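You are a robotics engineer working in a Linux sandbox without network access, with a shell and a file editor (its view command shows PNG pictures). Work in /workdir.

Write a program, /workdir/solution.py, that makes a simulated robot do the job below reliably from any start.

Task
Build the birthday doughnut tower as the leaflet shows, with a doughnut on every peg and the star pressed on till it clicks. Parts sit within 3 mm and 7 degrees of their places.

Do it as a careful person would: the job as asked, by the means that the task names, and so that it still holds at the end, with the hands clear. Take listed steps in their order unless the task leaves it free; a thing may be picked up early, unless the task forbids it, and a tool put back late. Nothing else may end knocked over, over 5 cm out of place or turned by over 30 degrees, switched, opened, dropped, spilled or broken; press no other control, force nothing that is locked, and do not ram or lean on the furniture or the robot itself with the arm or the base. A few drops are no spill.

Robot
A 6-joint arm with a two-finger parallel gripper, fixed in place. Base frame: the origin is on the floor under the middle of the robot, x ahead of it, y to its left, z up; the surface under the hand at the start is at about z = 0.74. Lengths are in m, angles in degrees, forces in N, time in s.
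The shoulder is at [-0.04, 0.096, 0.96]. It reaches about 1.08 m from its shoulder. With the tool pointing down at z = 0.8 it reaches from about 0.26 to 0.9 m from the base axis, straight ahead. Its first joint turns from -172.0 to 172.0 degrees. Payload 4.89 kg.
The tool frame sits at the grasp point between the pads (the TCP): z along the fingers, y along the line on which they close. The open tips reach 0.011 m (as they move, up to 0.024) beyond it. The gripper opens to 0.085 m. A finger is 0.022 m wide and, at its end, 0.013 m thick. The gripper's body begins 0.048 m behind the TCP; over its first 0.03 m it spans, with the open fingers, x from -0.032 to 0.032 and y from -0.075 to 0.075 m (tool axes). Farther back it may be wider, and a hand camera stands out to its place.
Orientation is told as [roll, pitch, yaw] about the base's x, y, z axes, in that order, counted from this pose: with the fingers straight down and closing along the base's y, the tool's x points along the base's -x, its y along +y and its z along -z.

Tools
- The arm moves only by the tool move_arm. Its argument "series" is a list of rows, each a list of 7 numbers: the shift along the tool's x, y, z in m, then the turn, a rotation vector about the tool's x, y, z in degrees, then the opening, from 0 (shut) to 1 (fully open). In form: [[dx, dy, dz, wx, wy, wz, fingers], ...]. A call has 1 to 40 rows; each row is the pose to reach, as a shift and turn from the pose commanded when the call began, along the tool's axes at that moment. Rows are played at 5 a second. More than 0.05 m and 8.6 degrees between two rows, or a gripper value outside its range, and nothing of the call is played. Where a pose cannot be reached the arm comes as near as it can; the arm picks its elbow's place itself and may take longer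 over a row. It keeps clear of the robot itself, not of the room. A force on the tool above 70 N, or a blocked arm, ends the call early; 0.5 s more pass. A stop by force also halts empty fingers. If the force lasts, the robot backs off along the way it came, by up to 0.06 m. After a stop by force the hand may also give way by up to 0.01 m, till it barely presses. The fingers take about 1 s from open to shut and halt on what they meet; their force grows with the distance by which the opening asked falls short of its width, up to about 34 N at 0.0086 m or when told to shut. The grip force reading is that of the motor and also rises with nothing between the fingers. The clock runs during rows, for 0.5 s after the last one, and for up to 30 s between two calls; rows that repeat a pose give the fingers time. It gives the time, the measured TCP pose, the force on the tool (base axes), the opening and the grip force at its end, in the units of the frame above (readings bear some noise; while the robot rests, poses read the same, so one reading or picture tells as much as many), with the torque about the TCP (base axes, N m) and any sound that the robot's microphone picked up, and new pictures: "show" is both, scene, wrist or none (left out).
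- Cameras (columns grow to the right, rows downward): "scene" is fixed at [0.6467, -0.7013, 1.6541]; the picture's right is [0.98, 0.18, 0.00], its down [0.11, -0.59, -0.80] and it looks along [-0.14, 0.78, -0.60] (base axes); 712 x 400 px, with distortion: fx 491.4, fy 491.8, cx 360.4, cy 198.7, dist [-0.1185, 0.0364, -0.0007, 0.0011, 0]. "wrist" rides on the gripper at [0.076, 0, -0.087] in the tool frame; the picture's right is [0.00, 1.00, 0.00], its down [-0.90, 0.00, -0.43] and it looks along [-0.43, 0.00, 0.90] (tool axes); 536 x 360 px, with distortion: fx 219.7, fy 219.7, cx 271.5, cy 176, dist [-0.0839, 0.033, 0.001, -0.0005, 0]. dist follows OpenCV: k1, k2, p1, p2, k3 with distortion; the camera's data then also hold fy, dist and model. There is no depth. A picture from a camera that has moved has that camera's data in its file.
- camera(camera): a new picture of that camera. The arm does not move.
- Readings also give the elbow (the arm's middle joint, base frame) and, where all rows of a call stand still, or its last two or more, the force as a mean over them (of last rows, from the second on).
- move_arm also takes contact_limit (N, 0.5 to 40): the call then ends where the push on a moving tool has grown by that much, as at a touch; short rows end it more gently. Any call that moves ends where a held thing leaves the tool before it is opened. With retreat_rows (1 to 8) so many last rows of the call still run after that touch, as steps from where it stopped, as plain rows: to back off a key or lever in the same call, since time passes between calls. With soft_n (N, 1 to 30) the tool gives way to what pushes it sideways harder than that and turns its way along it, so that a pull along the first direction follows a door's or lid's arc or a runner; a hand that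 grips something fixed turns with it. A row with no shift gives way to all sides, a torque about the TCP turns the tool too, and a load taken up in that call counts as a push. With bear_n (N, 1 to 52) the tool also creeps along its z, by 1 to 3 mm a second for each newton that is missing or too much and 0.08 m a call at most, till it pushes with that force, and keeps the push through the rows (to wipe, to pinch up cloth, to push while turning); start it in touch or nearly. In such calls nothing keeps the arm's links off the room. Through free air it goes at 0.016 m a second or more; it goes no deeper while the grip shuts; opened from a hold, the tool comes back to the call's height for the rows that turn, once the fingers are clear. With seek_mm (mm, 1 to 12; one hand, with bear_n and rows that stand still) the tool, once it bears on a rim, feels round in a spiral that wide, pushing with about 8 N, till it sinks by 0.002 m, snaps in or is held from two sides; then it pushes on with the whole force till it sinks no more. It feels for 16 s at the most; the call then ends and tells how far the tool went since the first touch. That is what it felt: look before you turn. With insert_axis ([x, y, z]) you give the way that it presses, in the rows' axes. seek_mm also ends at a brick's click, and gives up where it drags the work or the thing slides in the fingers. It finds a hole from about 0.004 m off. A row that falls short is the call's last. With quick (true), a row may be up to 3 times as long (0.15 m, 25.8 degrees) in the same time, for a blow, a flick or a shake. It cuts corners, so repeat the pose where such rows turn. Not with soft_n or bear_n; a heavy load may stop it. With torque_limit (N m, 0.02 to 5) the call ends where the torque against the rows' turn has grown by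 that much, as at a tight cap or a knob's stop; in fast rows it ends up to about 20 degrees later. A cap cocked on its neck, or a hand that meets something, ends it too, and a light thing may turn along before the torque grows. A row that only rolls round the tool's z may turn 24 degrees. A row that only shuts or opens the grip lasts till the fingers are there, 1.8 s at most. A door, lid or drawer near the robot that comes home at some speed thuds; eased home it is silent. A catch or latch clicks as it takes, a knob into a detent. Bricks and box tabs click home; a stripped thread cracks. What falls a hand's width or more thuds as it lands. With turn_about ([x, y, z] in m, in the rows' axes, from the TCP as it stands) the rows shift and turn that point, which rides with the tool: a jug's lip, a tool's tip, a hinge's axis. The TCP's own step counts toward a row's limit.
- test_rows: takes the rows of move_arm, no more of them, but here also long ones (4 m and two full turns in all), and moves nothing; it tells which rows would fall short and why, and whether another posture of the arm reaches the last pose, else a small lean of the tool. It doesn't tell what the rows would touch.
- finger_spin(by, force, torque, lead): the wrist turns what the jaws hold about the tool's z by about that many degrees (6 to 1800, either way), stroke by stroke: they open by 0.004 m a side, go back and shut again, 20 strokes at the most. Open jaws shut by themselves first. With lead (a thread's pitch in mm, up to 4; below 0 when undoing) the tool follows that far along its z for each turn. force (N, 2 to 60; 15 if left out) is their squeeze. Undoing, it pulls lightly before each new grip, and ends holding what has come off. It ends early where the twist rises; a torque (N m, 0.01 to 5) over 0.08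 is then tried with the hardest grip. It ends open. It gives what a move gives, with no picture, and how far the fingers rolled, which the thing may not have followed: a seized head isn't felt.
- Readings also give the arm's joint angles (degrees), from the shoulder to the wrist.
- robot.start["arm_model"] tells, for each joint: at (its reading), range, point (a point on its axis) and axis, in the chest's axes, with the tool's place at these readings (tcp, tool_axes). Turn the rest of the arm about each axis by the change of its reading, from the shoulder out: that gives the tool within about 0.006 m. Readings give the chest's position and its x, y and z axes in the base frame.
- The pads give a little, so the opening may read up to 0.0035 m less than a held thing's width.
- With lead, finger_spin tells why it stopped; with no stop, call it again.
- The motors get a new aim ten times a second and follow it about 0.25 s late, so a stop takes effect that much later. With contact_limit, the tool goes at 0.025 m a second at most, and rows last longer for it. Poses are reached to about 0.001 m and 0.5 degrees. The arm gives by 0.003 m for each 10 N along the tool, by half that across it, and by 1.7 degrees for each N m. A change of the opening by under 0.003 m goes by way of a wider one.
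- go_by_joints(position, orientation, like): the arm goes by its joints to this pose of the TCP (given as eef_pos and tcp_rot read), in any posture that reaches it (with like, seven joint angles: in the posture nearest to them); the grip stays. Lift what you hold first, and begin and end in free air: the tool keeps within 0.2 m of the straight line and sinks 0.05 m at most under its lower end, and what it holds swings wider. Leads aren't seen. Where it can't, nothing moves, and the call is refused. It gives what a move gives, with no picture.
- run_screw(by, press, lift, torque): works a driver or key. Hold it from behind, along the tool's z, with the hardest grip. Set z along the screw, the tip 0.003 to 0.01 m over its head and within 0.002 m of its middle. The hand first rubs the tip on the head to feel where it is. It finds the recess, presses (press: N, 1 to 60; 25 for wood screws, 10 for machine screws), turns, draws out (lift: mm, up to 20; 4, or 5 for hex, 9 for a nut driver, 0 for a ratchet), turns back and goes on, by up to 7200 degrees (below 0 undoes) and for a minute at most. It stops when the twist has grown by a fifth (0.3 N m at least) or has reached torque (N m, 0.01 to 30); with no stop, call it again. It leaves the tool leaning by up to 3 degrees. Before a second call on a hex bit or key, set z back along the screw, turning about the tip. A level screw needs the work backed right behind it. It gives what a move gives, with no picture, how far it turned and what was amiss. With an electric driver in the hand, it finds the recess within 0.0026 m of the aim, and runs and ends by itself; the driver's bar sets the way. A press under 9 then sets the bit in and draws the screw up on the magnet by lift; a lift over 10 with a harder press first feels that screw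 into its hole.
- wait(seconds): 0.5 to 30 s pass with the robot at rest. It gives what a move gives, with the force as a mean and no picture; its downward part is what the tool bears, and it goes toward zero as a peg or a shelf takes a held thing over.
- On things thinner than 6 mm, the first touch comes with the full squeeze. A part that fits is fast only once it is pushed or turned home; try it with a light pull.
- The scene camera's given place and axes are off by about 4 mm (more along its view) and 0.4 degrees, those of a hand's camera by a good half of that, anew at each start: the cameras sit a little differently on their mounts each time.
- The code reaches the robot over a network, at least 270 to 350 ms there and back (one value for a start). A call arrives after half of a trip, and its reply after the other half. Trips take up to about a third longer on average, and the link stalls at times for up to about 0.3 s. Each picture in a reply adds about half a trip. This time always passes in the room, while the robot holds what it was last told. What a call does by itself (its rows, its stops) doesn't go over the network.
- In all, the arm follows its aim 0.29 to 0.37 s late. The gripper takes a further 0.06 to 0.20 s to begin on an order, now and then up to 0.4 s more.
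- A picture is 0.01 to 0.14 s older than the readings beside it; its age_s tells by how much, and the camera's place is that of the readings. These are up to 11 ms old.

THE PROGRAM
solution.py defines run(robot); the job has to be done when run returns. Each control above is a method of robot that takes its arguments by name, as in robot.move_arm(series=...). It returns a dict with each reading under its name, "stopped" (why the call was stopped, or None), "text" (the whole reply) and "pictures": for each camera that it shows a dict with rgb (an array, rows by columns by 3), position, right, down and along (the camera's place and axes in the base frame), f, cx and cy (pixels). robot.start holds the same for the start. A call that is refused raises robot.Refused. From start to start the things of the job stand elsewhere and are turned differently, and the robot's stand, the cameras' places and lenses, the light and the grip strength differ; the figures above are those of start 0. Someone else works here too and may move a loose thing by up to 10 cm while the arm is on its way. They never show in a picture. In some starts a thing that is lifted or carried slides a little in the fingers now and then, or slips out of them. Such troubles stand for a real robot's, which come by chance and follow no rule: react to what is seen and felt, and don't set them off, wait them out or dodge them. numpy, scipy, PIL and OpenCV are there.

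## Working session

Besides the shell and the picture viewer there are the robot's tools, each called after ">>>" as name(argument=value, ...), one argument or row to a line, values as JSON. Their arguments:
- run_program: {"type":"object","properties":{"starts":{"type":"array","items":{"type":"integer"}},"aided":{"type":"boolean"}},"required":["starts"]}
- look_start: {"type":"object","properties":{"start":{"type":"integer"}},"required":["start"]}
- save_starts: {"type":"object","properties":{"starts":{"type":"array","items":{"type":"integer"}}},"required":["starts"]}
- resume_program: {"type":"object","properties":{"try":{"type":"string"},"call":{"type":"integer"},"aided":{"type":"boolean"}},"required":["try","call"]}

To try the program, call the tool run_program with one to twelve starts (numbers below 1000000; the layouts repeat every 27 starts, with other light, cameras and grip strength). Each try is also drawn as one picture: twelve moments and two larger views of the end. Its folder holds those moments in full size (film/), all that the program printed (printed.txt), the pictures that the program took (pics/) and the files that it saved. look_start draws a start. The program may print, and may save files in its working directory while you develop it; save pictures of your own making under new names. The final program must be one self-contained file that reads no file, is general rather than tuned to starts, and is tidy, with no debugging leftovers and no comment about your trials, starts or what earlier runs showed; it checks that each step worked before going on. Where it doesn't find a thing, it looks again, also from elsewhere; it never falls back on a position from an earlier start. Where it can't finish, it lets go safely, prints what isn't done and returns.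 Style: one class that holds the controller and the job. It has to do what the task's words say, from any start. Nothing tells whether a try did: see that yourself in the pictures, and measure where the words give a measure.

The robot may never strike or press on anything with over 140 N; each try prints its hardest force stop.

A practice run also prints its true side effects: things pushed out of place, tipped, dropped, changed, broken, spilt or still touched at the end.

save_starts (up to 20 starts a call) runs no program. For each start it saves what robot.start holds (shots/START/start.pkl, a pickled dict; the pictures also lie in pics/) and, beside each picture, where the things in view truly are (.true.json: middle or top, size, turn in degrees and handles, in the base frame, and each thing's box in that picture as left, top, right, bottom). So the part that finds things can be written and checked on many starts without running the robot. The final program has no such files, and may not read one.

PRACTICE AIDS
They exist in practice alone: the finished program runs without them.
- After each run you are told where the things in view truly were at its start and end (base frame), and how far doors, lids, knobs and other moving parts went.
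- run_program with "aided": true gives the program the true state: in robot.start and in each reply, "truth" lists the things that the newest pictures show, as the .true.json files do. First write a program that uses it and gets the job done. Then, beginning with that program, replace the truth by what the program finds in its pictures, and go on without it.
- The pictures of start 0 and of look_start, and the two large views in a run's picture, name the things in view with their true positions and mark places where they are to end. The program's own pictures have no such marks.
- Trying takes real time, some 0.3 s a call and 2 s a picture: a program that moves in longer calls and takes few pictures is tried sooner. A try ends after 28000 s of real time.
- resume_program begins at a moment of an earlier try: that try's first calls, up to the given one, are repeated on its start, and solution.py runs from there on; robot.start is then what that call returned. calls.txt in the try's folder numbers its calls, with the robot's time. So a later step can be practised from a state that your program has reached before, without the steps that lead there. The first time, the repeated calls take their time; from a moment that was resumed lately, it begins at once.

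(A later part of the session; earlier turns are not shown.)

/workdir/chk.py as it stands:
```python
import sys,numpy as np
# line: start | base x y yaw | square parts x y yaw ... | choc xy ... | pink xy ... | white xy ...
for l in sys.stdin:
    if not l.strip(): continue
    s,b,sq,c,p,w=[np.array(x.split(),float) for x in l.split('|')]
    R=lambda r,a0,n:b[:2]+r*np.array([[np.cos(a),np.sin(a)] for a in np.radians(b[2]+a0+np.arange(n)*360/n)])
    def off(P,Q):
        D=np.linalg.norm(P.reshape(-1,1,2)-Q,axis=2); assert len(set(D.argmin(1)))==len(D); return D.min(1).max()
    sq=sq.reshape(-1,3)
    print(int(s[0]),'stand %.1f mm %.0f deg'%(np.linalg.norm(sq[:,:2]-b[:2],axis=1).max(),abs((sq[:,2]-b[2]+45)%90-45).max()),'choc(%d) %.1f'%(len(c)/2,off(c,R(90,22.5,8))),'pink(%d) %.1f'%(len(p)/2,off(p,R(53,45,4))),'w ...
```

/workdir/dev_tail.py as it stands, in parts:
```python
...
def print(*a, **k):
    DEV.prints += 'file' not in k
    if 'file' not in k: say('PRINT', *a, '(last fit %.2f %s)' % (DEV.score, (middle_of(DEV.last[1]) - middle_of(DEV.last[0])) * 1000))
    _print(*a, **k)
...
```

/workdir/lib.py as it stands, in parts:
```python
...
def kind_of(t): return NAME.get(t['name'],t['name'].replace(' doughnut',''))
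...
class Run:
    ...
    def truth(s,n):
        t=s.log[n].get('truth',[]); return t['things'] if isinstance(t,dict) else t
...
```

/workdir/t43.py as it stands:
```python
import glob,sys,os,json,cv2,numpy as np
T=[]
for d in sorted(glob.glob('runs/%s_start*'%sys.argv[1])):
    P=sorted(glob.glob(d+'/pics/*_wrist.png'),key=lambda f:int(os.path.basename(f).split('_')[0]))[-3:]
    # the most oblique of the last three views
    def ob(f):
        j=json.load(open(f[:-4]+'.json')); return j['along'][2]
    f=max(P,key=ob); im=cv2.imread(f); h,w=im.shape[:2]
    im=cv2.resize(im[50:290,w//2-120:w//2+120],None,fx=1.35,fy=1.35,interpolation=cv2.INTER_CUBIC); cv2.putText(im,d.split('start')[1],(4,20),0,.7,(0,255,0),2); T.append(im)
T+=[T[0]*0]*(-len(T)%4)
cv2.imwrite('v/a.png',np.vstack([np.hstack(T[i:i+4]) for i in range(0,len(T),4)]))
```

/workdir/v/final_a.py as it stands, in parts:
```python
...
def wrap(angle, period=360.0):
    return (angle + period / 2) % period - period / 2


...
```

>>> run_program(
  starts=[5403,5405,5406,5407,5408,5412,5415,5417,5419,5420,5422,5423],
)

```text
start 5403: the program ran to its end; ended at 1601 s after 535 calls; force stops 0; side effects: none; picture: runs/020_start5403/film.png
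truly, at the start (base frame, m): round tower base middle [0.387, 0.344, 0.758], turned 39.0 degrees; long pillar middle [0.578, 0.395, 0.783], turned 19.0 degrees; middle plate middle [0.753, 0.209, 0.762], turned -164.0 degrees; short pillar middle [0.599, 0.118, 0.77], turned 113.0 degrees; top plate middle [0.662, -0.001, 0.779], turned -88.0 degrees; chocolate doughnut middle [0.09, 0.531, 0.755], turned -172.0 degrees; chocolate doughnut middle [-0.052, 0.7, 0.751], turned -83.0 degrees; chocolate doughnut middle [0.125, 0.855, 0.751], turned -65.0 degrees; chocolate doughnut middle [0.323, 0.542, 0.755], turned 60.0 degrees; chocolate doughnut middle [0.194, 0.426, 0.755], turned -66.0 degrees; chocolate doughnut middle [0.445, 0.798, 0.751], turned -12.0 degrees; chocolate doughnut middle [0.09, 0.636, 0.755], turned -13.0 degrees; chocolate doughnut middle [0.247, 0.583, 0.755], turned -55.0 degrees; pink doughnut middle [0.037, 0.583, 0.755], turned 135.0 degrees; pink doughnut middle [0.247, 0.479, 0.755], turned 146.0 degrees; pink doughnut middle [0.194, 0.636, 0.755], turned -108.0 degrees
truly, at the end (base frame, m): round tower base middle [0.387, 0.344, 0.758], turned 39.0 degrees; middle plate middle [0.387, 0.344, 0.821], turned -141.0 degrees; short pillar middle [0.387, 0.343, 0.851], turned 132.0 degrees; top plate middle [0.388, 0.343, 0.899], turned -48.0 degrees; chocolate doughnut middle [0.466, 0.301, 0.767], turned -161.0 degrees; chocolate doughnut middle [0.473, 0.37, 0.767], turned 94.0 degrees; chocolate doughnut middle [0.3, 0.318, 0.767], turned 155.0 degrees; chocolate doughnut middle [0.361, 0.429, 0.767], turned 76.0 degrees; chocolate doughnut middle [0.308, 0.386, 0.767], turned -113.0 degrees; chocolate doughnut middle [0.344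, 0.265, 0.767], turned -38.0 degrees; chocolate doughnut middle [0.43, 0.423, 0.767], turned -86.0 degrees; chocolate doughnut middle [0.413, 0.258, 0.767], turned -120.0 degrees; pink doughnut middle [0.334, 0.349, 0.825], turned 77.0 degrees; pink doughnut middle [0.44, 0.338, 0.825], turned 120.0 degrees; pink doughnut middle [0.393, 0.398, 0.825], turned -97.0 degrees; pink doughnut middle [0.382, 0.291, 0.825], turned 174.0 degrees
Setback: the middle plate slipped out of the fingers.
Setback: the top plate slipped out of the fingers.
Setback: the top plate slipped out of the fingers.
Setback: the star slipped out of the fingers.
The tower is built, and the star has clicked.

start 5405: the program ran to its end; ended at 1370 s after 487 calls; force stops 0; side effects: none; picture: runs/020_start5405/film.png
truly, at the start (base frame, m): round tower base middle [0.58, 0.382, 0.758], turned -45.0 degrees; long pillar middle [0.684, 0.097, 0.792], turned -155.0 degrees; middle plate middle [0.828, 0.255, 0.762], turned -45.0 degrees; short pillar middle [0.709, 0.066, 0.77], turned -47.0 degrees; top plate middle [0.793, 0.012, 0.779], turned -57.0 degrees; chocolate doughnut middle [0.267, 0.566, 0.755], turned -172.0 degrees; chocolate doughnut middle [0.371, 0.566, 0.755], turned 93.0 degrees; chocolate doughnut middle [0.319, 0.723, 0.755], turned -161.0 degrees; chocolate doughnut middle [0.498, 0.574, 0.755], turned -147.0 degrees; chocolate doughnut middle [0.371, 0.462, 0.755], turned -66.0 degrees; chocolate doughnut middle [0.491, 0.865, 0.751], turned 102.0 degrees; chocolate doughnut middle [0.275, 0.874, 0.751], turned -4.0 degrees; chocolate doughnut middle [0.424, 0.619, 0.755], turned -55.0 degrees; pink doughnut middle [0.173, 0.748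, 0.751], turned 6.0 degrees; pink doughnut middle [0.424, 0.514, 0.755], turned 146.0 degrees; pink doughnut middle [0.371, 0.671, 0.755], turned -108.0 degrees
truly, at the end (base frame, m): round tower base middle [0.58, 0.382, 0.758], turned -45.0 degrees; middle plate middle [0.58, 0.381, 0.821], turned -45.0 degrees; short pillar middle [0.581, 0.381, 0.851], turned 46.0 degrees; top plate middle [0.581, 0.381, 0.899], turned -43.0 degrees; chocolate doughnut middle [0.663, 0.346, 0.767], turned 160.0 degrees; chocolate doughnut middle [0.614, 0.464, 0.767], turned 27.0 degrees; chocolate doughnut middle [0.497, 0.415, 0.767], turned 134.0 degrees; chocolate doughnut middle [0.544, 0.464, 0.767], turned -170.0 degrees; chocolate doughnut middle [0.497, 0.347, 0.767], turned -44.0 degrees; chocolate doughnut middle [0.662, 0.417, 0.767], turned -26.0 degrees; chocolate doughnut middle [0.545, 0.298, 0.767], turned -104.0 degrees; chocolate doughnut middle [0.615, 0.298, 0.767], turned -140.0 degrees; pink doughnut middle [0.581, 0.434, 0.825], turned 16.0 degrees; pink doughnut middle [0.526, 0.38, 0.825], turned -171.0 degrees; pink doughnut middle [0.634, 0.381, 0.825], turned -141.0 degrees; pink doughnut middle [0.581, 0.328, 0.825], turned -111.0 degrees
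Setback: the fingers did not get the chocolate.
Setback: the chocolate does not seem to sit in its place.
The tower is built, and the star has clicked.

start 5406: the program ran to its end; ended at 1421 s after 487 calls; force stops 0; side effects: none; picture: runs/020_start5406/film.png
truly, at the start (base frame, m): round tower base middle [0.393, 0.405, 0.758], turned -42.0 degrees; long pillar middle [0.692, 0.071, 0.783], turned -118.0 degrees; middle plate middle [0.651, 0.291, 0.762], turned -45.0 degrees; short pillar middle [0.487, 0.562, 0.761], turned 120.0 degrees; top plate middle [0.535, 0.183, 0.788], turned 41.0 degrees; chocolate doughnut middle [-0.029, 0.775, 0.751], turned 16.0 degrees; chocolate doughnut middle [0.194, 0.602, 0.755], turned 93.0 degrees; chocolate doughnut middle [0.084, 0.867, 0.751], turned 141.0 degrees; chocolate doughnut middle [0.351, 0.654, 0.755], turned -150.0 degrees; chocolate doughnut middle [0.194, 0.497, 0.755], turned -66.0 degrees; chocolate doughnut middle [0.386, 0.822, 0.751], turned 81.0 degrees; chocolate doughnut middle [0.09, 0.706, 0.755], turned -13.0 degrees; chocolate doughnut middle [0.177, 0.945, 0.751], turned 127.0 degrees; pink doughnut middle [0.037, 0.654, 0.755], turned 135.0 degrees; pink doughnut middle [0.192, 0.769, 0.755], turned 163.0 degrees; pink doughnut middle [0.329, 0.93, 0.751], turned 31.0 degrees
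truly, at the end (base frame, m): round tower base middle [0.393, 0.405, 0.758], turned -42.0 degrees; middle plate middle [0.393, 0.406, 0.821], turned -44.0 degrees; short pillar middle [0.393, 0.406, 0.851], turned 139.0 degrees; top plate middle [0.393, 0.407, 0.899], turned 49.0 degrees; chocolate doughnut middle [0.308, 0.436, 0.767], turned -27.0 degrees; chocolate doughnut middle [0.31, 0.367, 0.767], turned 38.0 degrees; chocolate doughnut middle [0.422, 0.49, 0.767], turned 91.0 degrees; chocolate doughnut middle [0.431, 0.324, 0.767], turned 162.0 degrees; chocolate doughnut middle [0.477, 0.375, 0.767], turned -130.0 degrees; chocolate doughnut middle [0.361, 0.322, 0.767], turned 23.0 degrees; chocolate doughnut middle [0.353, 0.487, 0.767], turned -55.0 degrees; chocolate doughnut middle [0.475, 0.443, 0.767], turned 163.0 degrees; pink doughnut middle [0.339, 0.405, 0.825], turned 87.0 degrees; pink doughnut middle [0.446, 0.41, 0.825], turned 103.0 degrees; pink doughnut middle [0.395, 0.352, 0.825], turned 44.0 degrees; pink doughnut middle [0.39, 0.459, 0.825], turned 28.0 degrees
Setback: the fingers did not get the pink.
The tower is built, and the star has clicked.

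start 5407: the program ran to its end; ended at 1373 s after 494 calls; force stops 0; side effects: none; picture: runs/020_start5407/film.png
truly, at the start (base frame, m): round tower base middle [0.538, 0.407, 0.758], turned -45.0 degrees; long pillar middle [0.71, 0.157, 0.792], turned -175.0 degrees; middle plate middle [0.785, 0.294, 0.762], turned -41.0 degrees; short pillar middle [0.578, 0.212, 0.77], turned -126.0 degrees; top plate middle [0.774, 0.03, 0.779], turned -14.0 degrees; chocolate doughnut middle [0.105, 0.73, 0.751], turned -118.0 degrees; chocolate doughnut middle [0.336, 0.602, 0.755], turned 93.0 degrees; chocolate doughnut middle [0.174, 0.791, 0.751], turned -98.0 degrees; chocolate doughnut middle [0.493, 0.654, 0.755], turned -150.0 degrees; chocolate doughnut middle [0.336, 0.497, 0.755], turned -66.0 degrees; chocolate doughnut middle [0.276, 0.913, 0.751], turned 86.0 degrees; chocolate doughnut middle [0.34, 0.812, 0.755], turned 20.0 degrees; chocolate doughnut middle [0.388, 0.654, 0.755], turned -55.0 degrees; pink doughnut middle [0.179, 0.654, 0.755], turned 135.0 degrees; pink doughnut middle [0.388, 0.549, 0.755], turned 146.0 degrees; pink doughnut middle [0.336, 0.706, 0.755], turned -108.0 degrees
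truly, at the end (base frame, m): round tower base middle [0.538, 0.407, 0.758], turned -45.0 degrees; middle plate middle [0.538, 0.408, 0.821], turned -44.0 degrees; top plate middle [0.538, 0.409, 0.899], turned 46.0 degrees; chocolate doughnut middle [0.572, 0.325, 0.767], turned -172.0 degrees; chocolate doughnut middle [0.621, 0.374, 0.767], turned 26.0 degrees; chocolate doughnut middle [0.502, 0.49, 0.767], turned -129.0 degrees; chocolate doughnut middle [0.571, 0.491, 0.767], turned 120.0 degrees; chocolate doughnut middle [0.455, 0.441, 0.767], turned -122.0 degrees; chocolate doughnut middle [0.621, 0.444, 0.767], turned -40.0 degrees; chocolate doughnut middle [0.455, 0.372, 0.767], turned 106.0 degrees; chocolate doughnut middle [0.504, 0.325, 0.767], turned -114.0 degrees; pink doughnut middle [0.485, 0.407, 0.825], turned 100.0 degrees; pink doughnut middle [0.591, 0.408, 0.825], turned 65.0 degrees; pink doughnut middle [0.537, 0.461, 0.825], turned -79.0 degrees; pink doughnut middle [0.538, 0.354, 0.825], turned -103.0 degrees; white doughnut middle [0.538, 0.408, 0.889], turned -151.0 degrees
Setback: the fingers met something on the way to the pink.
The tower is built, and the star has clicked.

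start 5408: the program ran to its end; ended at 1477 s after 525 calls; force stops 0; side effects: none; picture: runs/020_start5408/film.png
truly, at the start (base frame, m): round tower base middle [0.59, 0.409, 0.758], turned -48.0 degrees; long pillar middle [0.749, 0.189, 0.792], turned -99.0 degrees; middle plate middle [0.91, 0.267, 0.762], turned -133.0 degrees; short pillar middle [0.669, 0.238, 0.77], turned 144.0 degrees; top plate middle [0.861, 0.053, 0.779], turned 157.0 degrees; chocolate doughnut middle [0.304, 0.911, 0.751], turned 143.0 degrees; chocolate doughnut middle [0.612, 0.794, 0.751], turned -46.0 degrees; chocolate doughnut middle [0.354, 0.759, 0.755], turned -161.0 degrees; chocolate doughnut middle [0.564, 0.654, 0.755], turned -150.0 degrees; chocolate doughnut middle [0.407, 0.497, 0.755], turned -66.0 degrees; chocolate doughnut middle [0.407, 0.811, 0.755], turned 51.0 degrees; chocolate doughnut middle [0.459, 0.654, 0.755], turned -55.0 degrees; pink doughnut middle [0.459, 0.549, 0.755], turned 146.0 degrees; pink doughnut middle [0.407, 0.706, 0.755], turned -108.0 degrees; pink doughnut middle [0.505, 0.897, 0.751], turned -38.0 degrees; white doughnut middle [0.354, 0.549, 0.755], turned -119.0 degrees
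truly, at the end (base frame, m): round tower base middle [0.59, 0.409, 0.758], turned -48.0 degrees; middle plate middle [0.591, 0.408, 0.821], turned -138.0 degrees; top plate middle [0.591, 0.407, 0.899], turned -136.0 degrees; chocolate doughnut middle [0.506, 0.378, 0.767], turned 136.0 degrees; chocolate doughnut middle [0.675, 0.44, 0.767], turned -153.0 degrees; chocolate doughnut middle [0.672, 0.369, 0.767], turned -143.0 degrees; chocolate doughnut middle [0.629, 0.49, 0.767], turned 133.0 degrees; chocolate doughnut middle [0.509, 0.446, 0.767], turned -35.0 degrees; chocolate doughnut middle [0.561, 0.493, 0.767], turned -24.0 degrees; chocolate doughnut middle [0.552, 0.327, 0.767], turned -92.0 degrees; chocolate doughnut middle [0.621, 0.323, 0.767], turned -83.0 degrees; pink doughnut middle [0.539, 0.411, 0.825], turned 107.0 degrees; pink doughnut middle [0.645, 0.405, 0.825], turned 62.0 degrees; pink doughnut middle [0.594, 0.461, 0.825], turned -80.0 degrees; pink doughnut middle [0.589, 0.355, 0.825], turned -23.0 degrees; white doughnut middle [0.59, 0.407, 0.889], turned -143.0 degrees
Setback: the fingers did not get the chocolate.
The tower is built, and the star has clicked.

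start 5412: the program ran to its end; ended at 1414 s after 513 calls; force stops 0; side effects: none; picture: runs/020_start5412/film.png
truly, at the start (base frame, m): round tower base middle [0.536, 0.35, 0.758], turned -46.0 degrees; long pillar middle [0.613, 0.531, 0.783], turned -81.0 degrees; middle plate middle [0.848, 0.192, 0.762], turned 57.0 degrees; short pillar middle [0.657, 0.505, 0.761], turned -41.0 degrees; top plate middle [0.707, 0.035, 0.788], turned 64.0 degrees; chocolate doughnut middle [0.231, 0.531, 0.755], turned -172.0 degrees; chocolate doughnut middle [0.336, 0.531, 0.755], turned 93.0 degrees; chocolate doughnut middle [0.106, 0.64, 0.751], turned -20.0 degrees; chocolate doughnut middle [0.493, 0.583, 0.755], turned -150.0 degrees; chocolate doughnut middle [0.336, 0.426, 0.755], turned -66.0 degrees; chocolate doughnut middle [0.305, 0.724, 0.755], turned 138.0 degrees; chocolate doughnut middle [0.46, 0.775, 0.751], turned 78.0 degrees; chocolate doughnut middle [0.254, 0.809, 0.751], turned 55.0 degrees; pink doughnut middle [0.174, 0.729, 0.751], turned 0.0 degrees; pink doughnut middle [0.388, 0.479, 0.755], turned 146.0 degrees; pink doughnut middle [0.336, 0.636, 0.755], turned -108.0 degrees
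truly, at the end (base frame, m): round tower base middle [0.536, 0.35, 0.758], turned -46.0 degrees; middle plate middle [0.537, 0.35, 0.821], turned 42.0 degrees; short pillar middle [0.536, 0.349, 0.851], turned -43.0 degrees; top plate middle [0.536, 0.349, 0.899], turned 137.0 degrees; chocolate doughnut middle [0.572, 0.431, 0.767], turned 126.0 degrees; chocolate doughnut middle [0.618, 0.312, 0.767], turned 25.0 degrees; chocolate doughnut middle [0.568, 0.265, 0.767], turned -85.0 degrees; chocolate doughnut middle [0.503, 0.432, 0.767], turned -106.0 degrees; chocolate doughnut middle [0.451, 0.316, 0.767], turned -45.0 degrees; chocolate doughnut middle [0.454, 0.385, 0.767], turned 132.0 degrees; chocolate doughnut middle [0.62, 0.382, 0.767], turned -18.0 degrees; chocolate doughnut middle [0.499, 0.266, 0.767], turned -20.0 degrees; pink doughnut middle [0.54, 0.402, 0.825], turned 9.0 degrees; pink doughnut middle [0.484, 0.353, 0.825], turned -174.0 degrees; pink doughnut middle [0.59, 0.346, 0.825], turned -144.0 degrees; pink doughnut middle [0.534, 0.296, 0.825], turned -167.0 degrees
Setback: the fingers did not get the chocolate.
The tower is built, and the star has clicked.

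start 5415: the program ran to its end; ended at 1389 s after 499 calls; force stops 0; side effects: none; picture: runs/020_start5415/film.png
truly, at the start (base frame, m): round tower base middle [0.509, 0.382, 0.758], turned -45.0 degrees; long pillar middle [0.569, 0.553, 0.783], turned 167.0 degrees; middle plate middle [0.757, 0.255, 0.762], turned -45.0 degrees; short pillar middle [0.751, -0.012, 0.761], turned -67.0 degrees; top plate middle [0.808, 0.064, 0.779], turned 69.0 degrees; chocolate doughnut middle [0.196, 0.566, 0.755], turned -172.0 degrees; chocolate doughnut middle [0.196, 0.822, 0.751], turned 41.0 degrees; chocolate doughnut middle [0.53, 0.82, 0.751], turned 28.0 degrees; chocolate doughnut middle [0.431, 0.57, 0.755], turned -168.0 degrees; chocolate doughnut middle [0.301, 0.462, 0.755], turned -66.0 degrees; chocolate doughnut middle [0.297, 0.755, 0.755], turned -73.0 degrees; chocolate doughnut middle [0.196, 0.671, 0.755], turned -13.0 degrees; chocolate doughnut middle [0.427, 0.865, 0.751], turned 87.0 degrees; pink doughnut middle [0.144, 0.619, 0.755], turned 135.0 degrees; pink doughnut middle [0.353, 0.514, 0.755], turned 146.0 degrees; pink doughnut middle [0.343, 0.958, 0.751], turned -87.0 degrees
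truly, at the end (base frame, m): round tower base middle [0.509, 0.382, 0.758], turned -45.0 degrees; middle plate middle [0.509, 0.382, 0.821], turned -45.0 degrees; short pillar middle [0.508, 0.382, 0.851], turned -47.0 degrees; top plate middle [0.509, 0.382, 0.899], turned 134.0 degrees; chocolate doughnut middle [0.591, 0.348, 0.767], turned 123.0 degrees; chocolate doughnut middle [0.543, 0.299, 0.767], turned -20.0 degrees; chocolate doughnut middle [0.592, 0.416, 0.767], turned 91.0 degrees; chocolate doughnut middle [0.473, 0.299, 0.767], turned 99.0 degrees; chocolate doughnut middle [0.425, 0.416, 0.767], turned -117.0 degrees; chocolate doughnut middle [0.474, 0.465, 0.767], turned -97.0 degrees; chocolate doughnut middle [0.543, 0.465, 0.767], turned -55.0 degrees; chocolate doughnut middle [0.426, 0.346, 0.767], turned 120.0 degrees; pink doughnut middle [0.456, 0.383, 0.825], turned 86.0 degrees; pink doughnut middle [0.562, 0.382, 0.825], turned 58.0 degrees; pink doughnut middle [0.509, 0.327, 0.825], turned -76.0 degrees; pink doughnut middle [0.509, 0.434, 0.825], turned -170.0 degrees
Setback: the fingers met something on the way to the chocolate.
The tower is built, and the star has clicked.

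start 5417: the program ran to its end; ended at 1662 s after 567 calls; force stops 0; side effects: none; picture: runs/020_start5417/film.png
truly, at the start (base frame, m): round tower base middle [0.474, 0.346, 0.758], turned -45.0 degrees; long pillar middle [0.823, 0.126, 0.783], turned 10.0 degrees; middle plate middle [0.731, 0.231, 0.762], turned -45.0 degrees; short pillar middle [0.468, 0.131, 0.752], turned -16.0 degrees; top plate middle [0.698, 0.063, 0.788], turned 35.0 degrees; chocolate doughnut middle [0.161, 0.531, 0.755], turned -172.0 degrees; chocolate doughnut middle [0.366, 0.65, 0.755], turned 143.0 degrees; chocolate doughnut middle [0.222, 0.899, 0.751], turned -3.0 degrees; chocolate doughnut middle [0.422, 0.583, 0.755], turned -150.0 degrees; chocolate doughnut middle [0.265, 0.426, 0.755], turned -66.0 degrees; chocolate doughnut middle [0.291, 0.735, 0.755], turned -28.0 degrees; chocolate doughnut middle [0.161, 0.636, 0.755], turned -13.0 degrees; chocolate doughnut middle [0.317, 0.583, 0.755], turned -55.0 degrees; pink doughnut middle [0.108, 0.583, 0.755], turned 135.0 degrees; pink doughnut middle [0.317, 0.479, 0.755], turned 146.0 degrees; pink doughnut middle [0.461, 0.739, 0.751], turned -8.0 degrees
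truly, at the end (base frame, m): round tower base middle [0.474, 0.346, 0.758], turned -45.0 degrees; middle plate middle [0.474, 0.346, 0.821], turned -46.0 degrees; short pillar middle [0.474, 0.347, 0.851], turned 134.0 degrees; top plate middle [0.474, 0.347, 0.899], turned 45.0 degrees; chocolate doughnut middle [0.558, 0.312, 0.767], turned 125.0 degrees; chocolate doughnut middle [0.391, 0.379, 0.767], turned 137.0 degrees; chocolate doughnut middle [0.439, 0.263, 0.767], turned -98.0 degrees; chocolate doughnut middle [0.44, 0.428, 0.767], turned -173.0 degrees; chocolate doughnut middle [0.391, 0.312, 0.767], turned -127.0 degrees; chocolate doughnut middle [0.558, 0.38, 0.767], turned 13.0 degrees; chocolate doughnut middle [0.508, 0.263, 0.767], turned -71.0 degrees; chocolate doughnut middle [0.509, 0.429, 0.767], turned -88.0 degrees; pink doughnut middle [0.421, 0.348, 0.825], turned 92.0 degrees; pink doughnut middle [0.527, 0.346, 0.825], turned 62.0 degrees; pink doughnut middle [0.476, 0.4, 0.825], turned 28.0 degrees; pink doughnut middle [0.474, 0.293, 0.825], turned 158.0 degrees
Setback: the short pillar would not go into its place.
The tower is built, and the star has clicked.

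start 5419: the program ran to its end; ended at 1351 s after 476 calls; force stops 0; side effects: none; picture: runs/020_start5419/film.png
truly, at the start (base frame, m): round tower base middle [0.442, 0.402, 0.758], turned -45.0 degrees; long pillar middle [0.613, 0.139, 0.792], turned 114.0 degrees; middle plate middle [0.746, 0.283, 0.762], turned -48.0 degrees; short pillar middle [0.772, 0.103, 0.752], turned 161.0 degrees; top plate middle [0.664, 0.069, 0.788], turned -52.0 degrees; chocolate doughnut middle [0.161, 0.602, 0.755], turned -172.0 degrees; chocolate doughnut middle [0.392, 0.602, 0.755], turned -137.0 degrees; chocolate doughnut middle [0.213, 0.759, 0.755], turned -161.0 degrees; chocolate doughnut middle [0.464, 0.826, 0.751], turned 13.0 degrees; chocolate doughnut middle [0.265, 0.497, 0.755], turned -66.0 degrees; chocolate doughnut middle [0.293, 0.795, 0.755], turned 144.0 degrees; chocolate doughnut middle [0.095, 0.818, 0.751], turned -75.0 degrees; chocolate doughnut middle [0.317, 0.654, 0.755], turned -55.0 degrees; pink doughnut middle [0.108, 0.654, 0.755], turned 135.0 degrees; pink doughnut middle [0.633, 0.488, 0.751], turned -127.0 degrees; pink doughnut middle [0.336, 0.552, 0.755], turned 123.0 degrees
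truly, at the end (base frame, m): round tower base middle [0.442, 0.402, 0.758], turned -45.0 degrees; middle plate middle [0.442, 0.402, 0.821], turned -46.0 degrees; short pillar middle [0.442, 0.402, 0.851], turned 136.0 degrees; top plate middle [0.442, 0.402, 0.899], turned -44.0 degrees; chocolate doughnut middle [0.359, 0.367, 0.767], turned 136.0 degrees; chocolate doughnut middle [0.408, 0.485, 0.767], turned -139.0 degrees; chocolate doughnut middle [0.477, 0.484, 0.767], turned 110.0 degrees; chocolate doughnut middle [0.526, 0.435, 0.767], turned 129.0 degrees; chocolate doughnut middle [0.525, 0.367, 0.767], turned -131.0 degrees; chocolate doughnut middle [0.407, 0.319, 0.767], turned 84.0 degrees; chocolate doughnut middle [0.476, 0.318, 0.767], turned 165.0 degrees; chocolate doughnut middle [0.359, 0.435, 0.767], turned -63.0 degrees; pink doughnut middle [0.495, 0.4, 0.825], turned 57.0 degrees; pink doughnut middle [0.443, 0.455, 0.825], turned -77.0 degrees; pink doughnut middle [0.442, 0.347, 0.825], turned -41.0 degrees; pink doughnut middle [0.389, 0.401, 0.825], turned 65.0 degrees
The tower is built, and the star has clicked.

start 5420: the program ran to its end; ended at 1397 s after 484 calls; force stops 0; side effects: none; picture: runs/020_start5420/film.png
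truly, at the start (base frame, m): round tower base middle [0.565, 0.364, 0.758], turned -50.0 degrees; long pillar middle [0.601, 0.137, 0.783], turned -132.0 degrees; middle plate middle [0.848, 0.261, 0.762], turned -47.0 degrees; short pillar middle [0.623, 0.119, 0.752], turned 70.0 degrees; top plate middle [0.735, 0.17, 0.788], turned -49.0 degrees; chocolate doughnut middle [0.267, 0.566, 0.755], turned -172.0 degrees; chocolate doughnut middle [0.238, 0.754, 0.751], turned 136.0 degrees; chocolate doughnut middle [0.349, 0.742, 0.755], turned -155.0 degrees; chocolate doughnut middle [0.528, 0.619, 0.755], turned -150.0 degrees; chocolate doughnut middle [0.371, 0.462, 0.755], turned -66.0 degrees; chocolate doughnut middle [0.52, 0.921, 0.751], turned -70.0 degrees; chocolate doughnut middle [0.387, 0.908, 0.751], turned 140.0 degrees; chocolate doughnut middle [0.424, 0.619, 0.755], turned -55.0 degrees; pink doughnut middle [0.156, 0.688, 0.751], turned 23.0 degrees; pink doughnut middle [0.452, 0.534, 0.755], turned 65.0 degrees; pink doughnut middle [0.476, 0.829, 0.751], turned 137.0 degrees
truly, at the end (base frame, m): round tower base middle [0.565, 0.364, 0.758], turned -50.0 degrees; middle plate middle [0.566, 0.365, 0.821], turned -50.0 degrees; short pillar middle [0.566, 0.365, 0.851], turned 129.0 degrees; top plate middle [0.566, 0.365, 0.899], turned -50.0 degrees; chocolate doughnut middle [0.645, 0.324, 0.767], turned 125.0 degrees; chocolate doughnut middle [0.606, 0.445, 0.767], turned 128.0 degrees; chocolate doughnut middle [0.593, 0.279, 0.767], turned 119.0 degrees; chocolate doughnut middle [0.537, 0.45, 0.767], turned 142.0 degrees; chocolate doughnut middle [0.484, 0.406, 0.767], turned -121.0 degrees; chocolate doughnut middle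 [0.65, 0.393, 0.767], turned 118.0 degrees; chocolate doughnut middle [0.479, 0.336, 0.767], turned 165.0 degrees; chocolate doughnut middle [0.523, 0.284, 0.767], turned -82.0 degrees; pink doughnut middle [0.512, 0.369, 0.825], turned -28.0 degrees; pink doughnut middle [0.618, 0.361, 0.825], turned 113.0 degrees; pink doughnut middle [0.561, 0.313, 0.825], turned 156.0 degrees; pink doughnut middle [0.57, 0.418, 0.825], turned -175.0 degrees
Setback: the white is not where it was.
The tower is built, and the star has clicked.

start 5422: the program ran to its end; ended at 1401 s after 503 calls; force stops 0; side effects: none; picture: runs/020_start5422/film.png
truly, at the start (base frame, m): round tower base middle [0.544, 0.417, 0.758], turned -45.0 degrees; long pillar middle [0.619, 0.598, 0.783], turned -125.0 degrees; middle plate middle [0.888, 0.277, 0.762], turned -45.0 degrees; short pillar middle [0.649, 0.17, 0.77], turned 83.0 degrees; top plate middle [0.708, 0.11, 0.788], turned -97.0 degrees; chocolate doughnut middle [0.077, 0.737, 0.751], turned 105.0 degrees; chocolate doughnut middle [0.336, 0.602, 0.755], turned 93.0 degrees; chocolate doughnut middle [0.284, 0.759, 0.755], turned -161.0 degrees; chocolate doughnut middle [0.455, 0.641, 0.755], turned 127.0 degrees; chocolate doughnut middle [0.336, 0.497, 0.755], turned -66.0 degrees; chocolate doughnut middle [0.336, 0.811, 0.755], turned 51.0 degrees; chocolate doughnut middle [0.203, 0.841, 0.751], turned 155.0 degrees; chocolate doughnut middle [0.185, 0.634, 0.755], turned -104.0 degrees; pink doughnut middle [0.296, 0.944, 0.751], turned -69.0 degrees; pink doughnut middle [0.388, 0.549, 0.755], turned 146.0 degrees; pink doughnut middle [0.397, 0.735, 0.755], turned 69.0 degrees
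truly, at the end (base frame, m): round tower base middle [0.545, 0.417, 0.758], turned -45.0 degrees; middle plate middle [0.546, 0.417, 0.821], turned -46.0 degrees; short pillar middle [0.545, 0.417, 0.851], turned 137.0 degrees; top plate middle [0.546, 0.417, 0.899], turned -43.0 degrees; chocolate doughnut middle [0.51, 0.5, 0.767], turned 27.0 degrees; chocolate doughnut middle [0.628, 0.382, 0.767], turned 33.0 degrees; chocolate doughnut middle [0.579, 0.333, 0.767], turned -140.0 degrees; chocolate doughnut middle [0.579, 0.5, 0.767], turned 106.0 degrees; chocolate doughnut middle [0.462, 0.451, 0.767], turned -120.0 degrees; chocolate doughnut middle [0.628, 0.451, 0.767], turned 55.0 degrees; chocolate doughnut middle [0.462, 0.382, 0.767], turned 178.0 degrees; chocolate doughnut middle [0.511, 0.334, 0.767], turned -142.0 degrees; pink doughnut middle [0.545, 0.364, 0.825], turned -61.0 degrees; pink doughnut middle [0.599, 0.415, 0.825], turned 58.0 degrees; pink doughnut middle [0.492, 0.416, 0.825], turned 101.0 degrees; pink doughnut middle [0.546, 0.468, 0.825], turned 153.0 degrees
Setback: the fingers did not get the chocolate.
The tower is built, and the star has clicked.

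start 5423: the program ran to its end; ended at 1346 s after 475 calls; force stops 0; side effects: none; picture: runs/020_start5423/film.png
truly, at the start (base frame, m): round tower base middle [0.438, 0.453, 0.758], turned -45.0 degrees; long pillar middle [0.282, 0.382, 0.783], turned -95.0 degrees; middle plate middle [0.687, 0.326, 0.762], turned -45.0 degrees; short pillar middle [0.622, 0.465, 0.752], turned 74.0 degrees; top plate middle [0.73, 0.133, 0.779], turned -43.0 degrees; chocolate doughnut middle [0.139, 0.608, 0.755], turned -63.0 degrees; chocolate doughnut middle [0.339, 0.907, 0.751], turned 96.0 degrees; chocolate doughnut middle [0.177, 0.794, 0.755], turned -161.0 degrees; chocolate doughnut middle [0.387, 0.689, 0.755], turned -150.0 degrees; chocolate doughnut middle [0.23, 0.532, 0.755], turned -66.0 degrees; chocolate doughnut middle [0.266, 0.968, 0.751], turned -33.0 degrees; chocolate doughnut middle [0.125, 0.742, 0.755], turned -13.0 degrees; chocolate doughnut middle [0.282, 0.689, 0.755], turned -55.0 degrees; pink doughnut middle [0.073, 0.689, 0.755], turned 135.0 degrees; pink doughnut middle [0.282, 0.585, 0.755], turned 146.0 degrees; pink doughnut middle [0.23, 0.742, 0.755], turned -108.0 degrees
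truly, at the end (base frame, m): round tower base middle [0.438, 0.453, 0.758], turned -45.0 degrees; middle plate middle [0.438, 0.453, 0.821], turned -47.0 degrees; short pillar middle [0.438, 0.453, 0.851], turned 46.0 degrees; top plate middle [0.438, 0.454, 0.899], turned -43.0 degrees; chocolate doughnut middle [0.403, 0.536, 0.767], turned -81.0 degrees; chocolate doughnut middle [0.355, 0.418, 0.767], turned 123.0 degrees; chocolate doughnut middle [0.472, 0.536, 0.767], turned 136.0 degrees; chocolate doughnut middle [0.52, 0.418, 0.767], turned 134.0 degrees; chocolate doughnut middle [0.354, 0.487, 0.767], turned -84.0 degrees; chocolate doughnut middle [0.523, 0.485, 0.767], turned 12.0 degrees; chocolate doughnut middle [0.473, 0.37, 0.767], turned 9.0 degrees; chocolate doughnut middle [0.402, 0.369, 0.767], turned -110.0 degrees; pink doughnut middle [0.437, 0.399, 0.825], turned 93.0 degrees; pink doughnut middle [0.491, 0.451, 0.825], turned 71.0 degrees; pink doughnut middle [0.385, 0.455, 0.825], turned -174.0 degrees; pink doughnut middle [0.439, 0.505, 0.825], turned 178.0 degrees
The tower is built, and the star has clicked.
```

```bash
cd /workdir; python chk.py <<'E'
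5403|387 344 39|387 344 -141 387 343 132 388 343 -48|466 301 473 370 300 318 361 429 308 386 344 265 430 423 413 258|334 349 440 338 393 398 382 291|
5405|580 382 -45|580 381 -45 581 381 46 581 381 -43|663 346 614 464 497 415 544 464 497 347 662 417 545 298 615 298|581 434 526 380 634 381 581 328|
5406|393 405 -42|393 406 -44 393 406 139 393 407 49|308 436 310 367 422 490 431 324 477 375 361 322 353 487 475 443|339 405 446 410 395 352 390 459|
5407|538 407 -45|538 408 -44 538 409 46|572 325 621 374 502 490 571 491 455 441 621 444 455 372 504 325|485 407 591 408 537 461 538 354|538 408
5408|590 409 -48|591 408 -138 591 407 -136|506 378 675 440 672 369 629 490 509 446 561 493 552 327 621 323|539 411 645 405 594 461 589 355|590 407
5412|536 350 -46|537 350 42 536 349 -43 536 349 137|572 431 618 312 568 265 503 432 451 316 454 385 620 382 499 266|540 402 484 353 590 346 534 296|
5415|509 382 -45|509 382 -45 508 382 -47 509 382 134|591 348 543 299 592 416 473 299 425 416 474 465 543 465 426 346|456 383 562 382 509 327 509 434|
5417|474 346 -45|474 346 -46 474 347 134 474 347 45|558 312 391 379 439 263 440 428 391 312 558 380 508 263 509 429|421 348 527 346 476 400 474 293|
5419|442 402 -45|442 402 -46 442 402 136 442 402 -44|359 367 408 485 477 484 526 435 525 367 407 319 476 318 359 435|495 400 443 455 442 347 389 401|
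5420|565 364 -50|566 365 -50 566 365 129 566 365 -50|645 324 606 445 593 279 537 450 484 406 650 393 479 336 523 284|512 369 618 361 561 313 570 418|
5422|545 417 -45|546 417 -46 545 417 137 546 417 -43|510 500 628 382 579 333 579 500 462 451 628 451 462 382 511 334|545 364 599 415 492 416 546 468|
5423|438 453 -45|438 453 -47 438 453 46 438 454 -43|403 536 355 418 472 536 520 418 354 487 523 485 473 370 402 369|437 399 491 451 385 455 439 505|
E
python t43.py 020
```

```text
5403 stand 1.4 mm 3 deg choc(8) 1.4 pink(4) 1.4 
5405 stand 1.4 mm 2 deg choc(8) 1.9 pink(4) 2.2 
5406 stand 2.0 mm 2 deg choc(8) 2.7 pink(4) 3.0 
5407 stand 2.0 mm 1 deg choc(8) 2.6 pink(4) 1.4 white 1.0
5408 stand 2.2 mm 2 deg choc(8) 1.8 pink(4) 2.4 white 2.0
5412 stand 1.0 mm 3 deg choc(8) 2.2 pink(4) 3.2 
5415 stand 1.0 mm 2 deg choc(8) 1.6 pink(4) 2.0 
5417 stand 1.0 mm 1 deg choc(8) 1.4 pink(4) 2.2 
5419 stand 0.0 mm 1 deg choc(8) 1.7 pink(4) 2.0 
5420 stand 1.4 mm 1 deg choc(8) 2.1 pink(4) 1.9 
5422 stand 1.0 mm 2 deg choc(8) 1.0 pink(4) 2.2 
5423 stand 1.0 mm 2 deg choc(8) 3.1 pink(4) 2.0 
```

View /workdir/v/a.png

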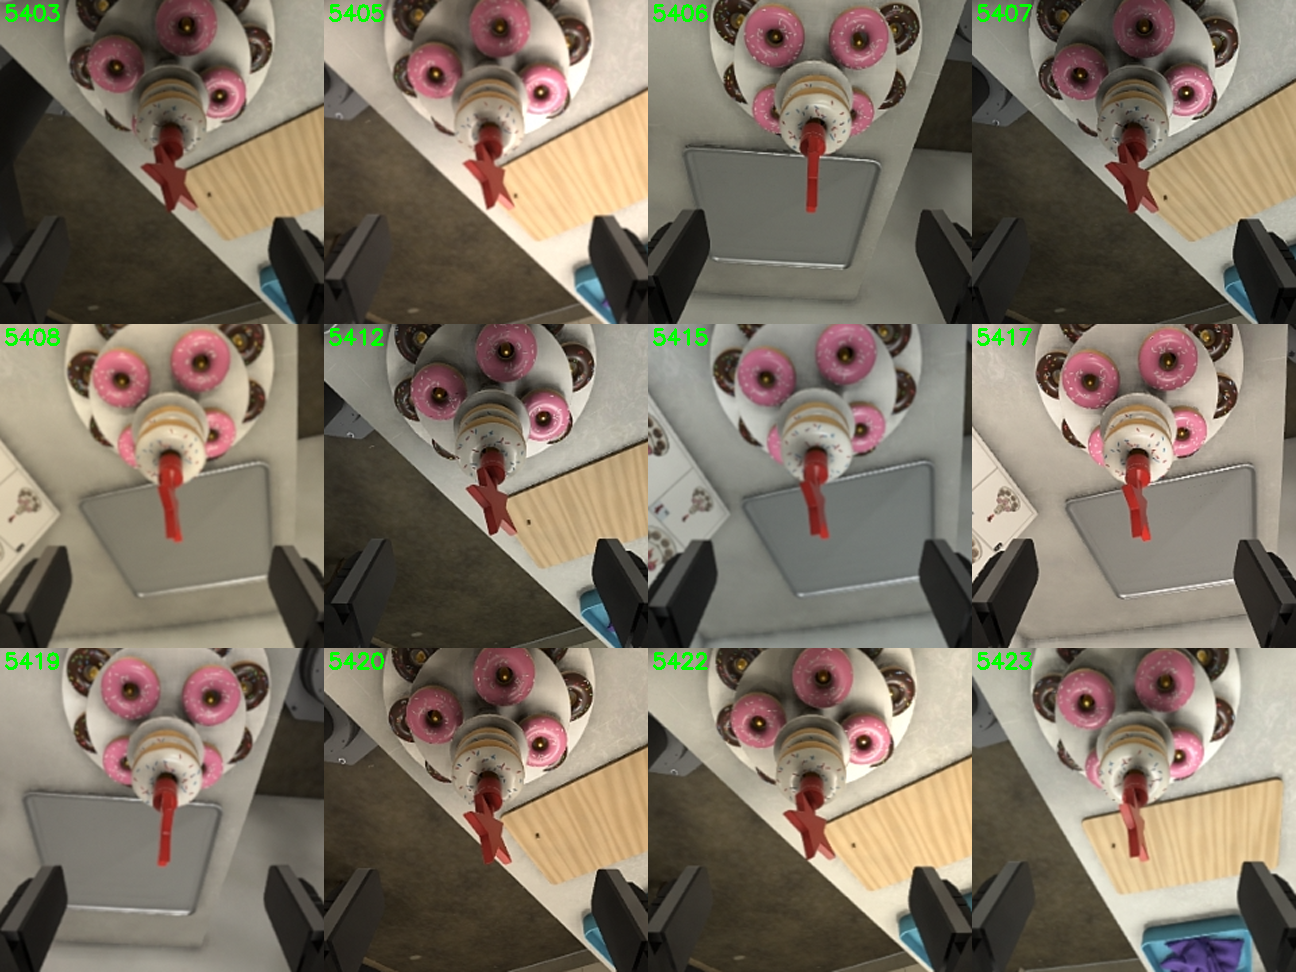

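```bash
cd /workdir; cat t29.py; cat runs/020_start5423/pics/$(ls runs/020_start5423/pics | grep wrist.json | tail -1); cat > t44.py <<'E'
from lib import *
for d in sorted(glob.glob('runs/01[78]_start*')):
    r=Run(d[5:]); seq=[]; by=None
    for n in sorted(r.log):
        if not r.log[n].get('pictures'): continue
        T={kind_of(t):t for t in r.truth(n)}
        if 'base' in T: by=T['base']['yaw']
        t=T.get('middle plate')
        if t and abs(t['centre'][2]-.821)<.002:
            s=r.snaps.get(n); st=s and [x.kind for x in s['things'] if x.place is not None]
            y=wrap(t['yaw']-by,90)
            if not seq or seq[-1][1]!=y: seq.append((n,y,st and st[-1]))
    L=[l for l in open(d+'/dev.txt') if 'sits' in l and 'middle plate' in l]
    print(d[9:],seq,[l.split('yaw')[1].split()[0] for l in L])
print(t)
E
python t44.py
```

```text
from lib import *
import re
rows=[]
for d in sorted(glob.glob('runs/%s_*'%(sys.argv[1] if len(sys.argv)>1 else '01[34]'))):
    r=Run(d[5:]); L=open(d+'/dev.txt').read().split('\n'); st=r.state['things']; base=st[0]
    last={}
    for n in r.log:
        if r.log[n]['pictures'] and n>30:
            for t in r.truth(n):
                if kind_of(t) in ('base','middle plate','top plate'): last.setdefault(kind_of(t),[]).append((n,t))
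    tb=last['base'][-1][1]; berr=(base.pose[:2,3]-tb['centre'][:2])*1000
    b=r.builder(max(r.snaps))
    for i,l in enumerate(L):
        m=re.match(r' *(\d+) .*centred after \d+ \[(.*?)\]',l)
        if not m: continue
        n=int(m[1]); belief=np.array(m[2].split(),float); tool=toolpose(r.log[n])
        m2=re.match(r' *(\d+) .*sits \w+ (\w+) (\d) \[(.*?)\]',L[i+1])
        if not m2: continue
        kind,place=m2[2],int(m2[3]); P=b.place_pose(kind,place)
        seen=[re.match(r'.*sits \w+ %s %d \[(.*?)\]'%(kind,place),x) for x in L[i+2:]]; seen=[np.array(x[1].split(),float) for x in seen if x]
        seen=P[:3,:3]@seen[0]
        k=int(m2[1]); T=[t for nn in range(k,min(k+40,len(r.log))) if r.log[nn]['pictures'] for t in r.truth(nn) if kind_of(t)==kind and np.linalg.norm(t['centre']-P[:3,3]-UP*.0115)<.008]
        true=(T[0]['centre']-P[:3,3])*1000 if T else np.full(3,np.nan)
        R=tool[:2,:2]; ax=heading(yaw_of(tool@FINGERS_DOWN))[:2]; R=np.c_[ax,[-ax[1],ax[0]]]
        rows.append((DOUGHNUTS.index(kind),*belief[:2]@R,*seen[:2]@R,*true[:2]@R,*berr@R,*belief[:2],*seen[:2],*true[:2],*berr))
A=np.array(rows)
for k,kind in enumerate(DOUGHNUTS):
    a=A[A[:,0]==k]; print(kind,len(a),'with truth',np.isfinite(a[:,5]).sum())
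    for name,o in (('tool',1),('world',9)):
        be,se,tr,ba=(a[:,o+2*j:o+2*j+2] for j in range(4))
        f=lambda x:'%s±%s'%(np.nanmean(x,0),np.nanstd(x,0))
        print('  ',name,'belief',f(be),'seen',f(se),'true-goal',f(tr),'true-belief',f(tr-be),'seen-true',f(se-tr),'baseerr',f(ba))
    e=np.hypot(*(a[:,13:15]+a[:,15:17]).T); print('   true radial (vs rounded base)',np.nanpercentile(e,(50,90,99,100)),'seen radial',np.percentile(np.hypot(*a[:,3:5].T),(50,90,99,100)))
{"position": [0.5323, 0.3755, 1.1099], "right": [-0.6409, -0.7676, -0.0019], "down": [-0.5866, 0.488, 0.6464], "along": [-0.4953, 0.4153, -0.763], "f": 219.7, "cx": 271.5, "cy": 176.0, "fy": 219.7, "dist": [-0.0839, 0.033, 0.001, -0.0005, 0], "model": "radial", "age_s": 0.085}start29 [(246, 0.0, 'middle plate'), (328, 1.0, 'pink'), (412, 0.0, 'top plate')] ['-0.0', '-0.1']
start30 [(244, 0.0, 'middle plate')] ['0.1', '-0.1']
start31 [(258, 0.0, 'middle plate'), (457, -1.0, 'white')] ['-0.3', '-0.2']
start32 [(274, 0.0, 'middle plate'), (298, 1.0, 'pink'), (335, 0.0, 'pink')] ['0.3', '0.1']
start33 [(257, 0.0, 'middle plate'), (279, -1.0, 'pink')] ['0.3', '0.2']
start34 [(236, 0.0, 'middle plate'), (452, 1.0, 'top plate')] ['0.1', '-0.0']
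start35 [(271, 0.0, 'middle plate')] ['0.1', '0.1']
start36 [] []
start52 [(242, 0.0, 'middle plate'), (263, -1.0, 'pink')] ['0.0', '-0.1']
start67 [(248, -1.0, 'middle plate'), (271, 0.0, 'pink')] ['-0.2', '-0.3']
start68 [(284, 0.0, 'middle plate'), (306, -1.0, 'pink'), (321, 0.0, 'pink'), (342, -1.0, 'pink')] ['-0.1', '-0.2']
start82 [(288, 0.0, 'middle plate'), (348, -1.0, 'pink')] ['0.2', '0.1']
start117 [(251, 0.0, 'middle plate'), (278, -1.0, 'pink'), (294, 0.0, 'pink')] ['-0.1', '-0.3']
start37 [(235, 0.0, 'middle plate'), (257, -1.0, 'pink'), (294, 0.0, 'pink'), (318, -1.0, 'pink')] ['-0.2', '-0.3']
start39 [(270, 0.0, 'middle plate'), (316, 1.0, 'pink'), (450, 0.0, 'top plate')] ['0.2', '0.1']
start43 [(251, 0.0, 'middle plate'), (310, -1.0, 'pink'), (327, -2.0, 'pink'), (440, -3.0, 'top plate')] ['0.2', '-0.1']
start46 [(242, 0.0, 'middle plate'), (278, -1.0, 'pink')] ['-0.2', '-0.3']
start47 [(266, 0.0, 'middle plate'), (290, 1.0, 'pink'), (305, 0.0, 'pink')] ['-0.3', '-0.4']
start49 [(234, 0.0, 'middle plate')] ['-0.0', '-0.1']
start50 [(233, 0.0, 'middle plate')] ['0.0', '-0.1']
start53 [(235, 0.0, 'middle plate'), (257, -1.0, 'pink'), (405, 0.0, 'top plate')] ['0.2', '0.2']
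start56 [(258, 0.0, 'middle plate'), (280, -1.0, 'pink'), (337, 0.0, 'pink'), (428, -1.0, 'top plate'), (451, 0.0, 'white')] ['-0.1', '-0.2']
start63 [(264, 0.0, 'middle plate'), (405, -1.0, 'top plate')] ['-0.2', '-0.3']
start90 [(260, 0.0, 'middle plate')] ['-0.1', '-0.2']
{'name': 'middle plate', 'centre': [0.544, 0.341, 0.821], 'size': [0.166, 0.166, 0.026], 'yaw': -44.0, 'tilt': 0, 'foot_top_z': [0.808, 0.834]}
```

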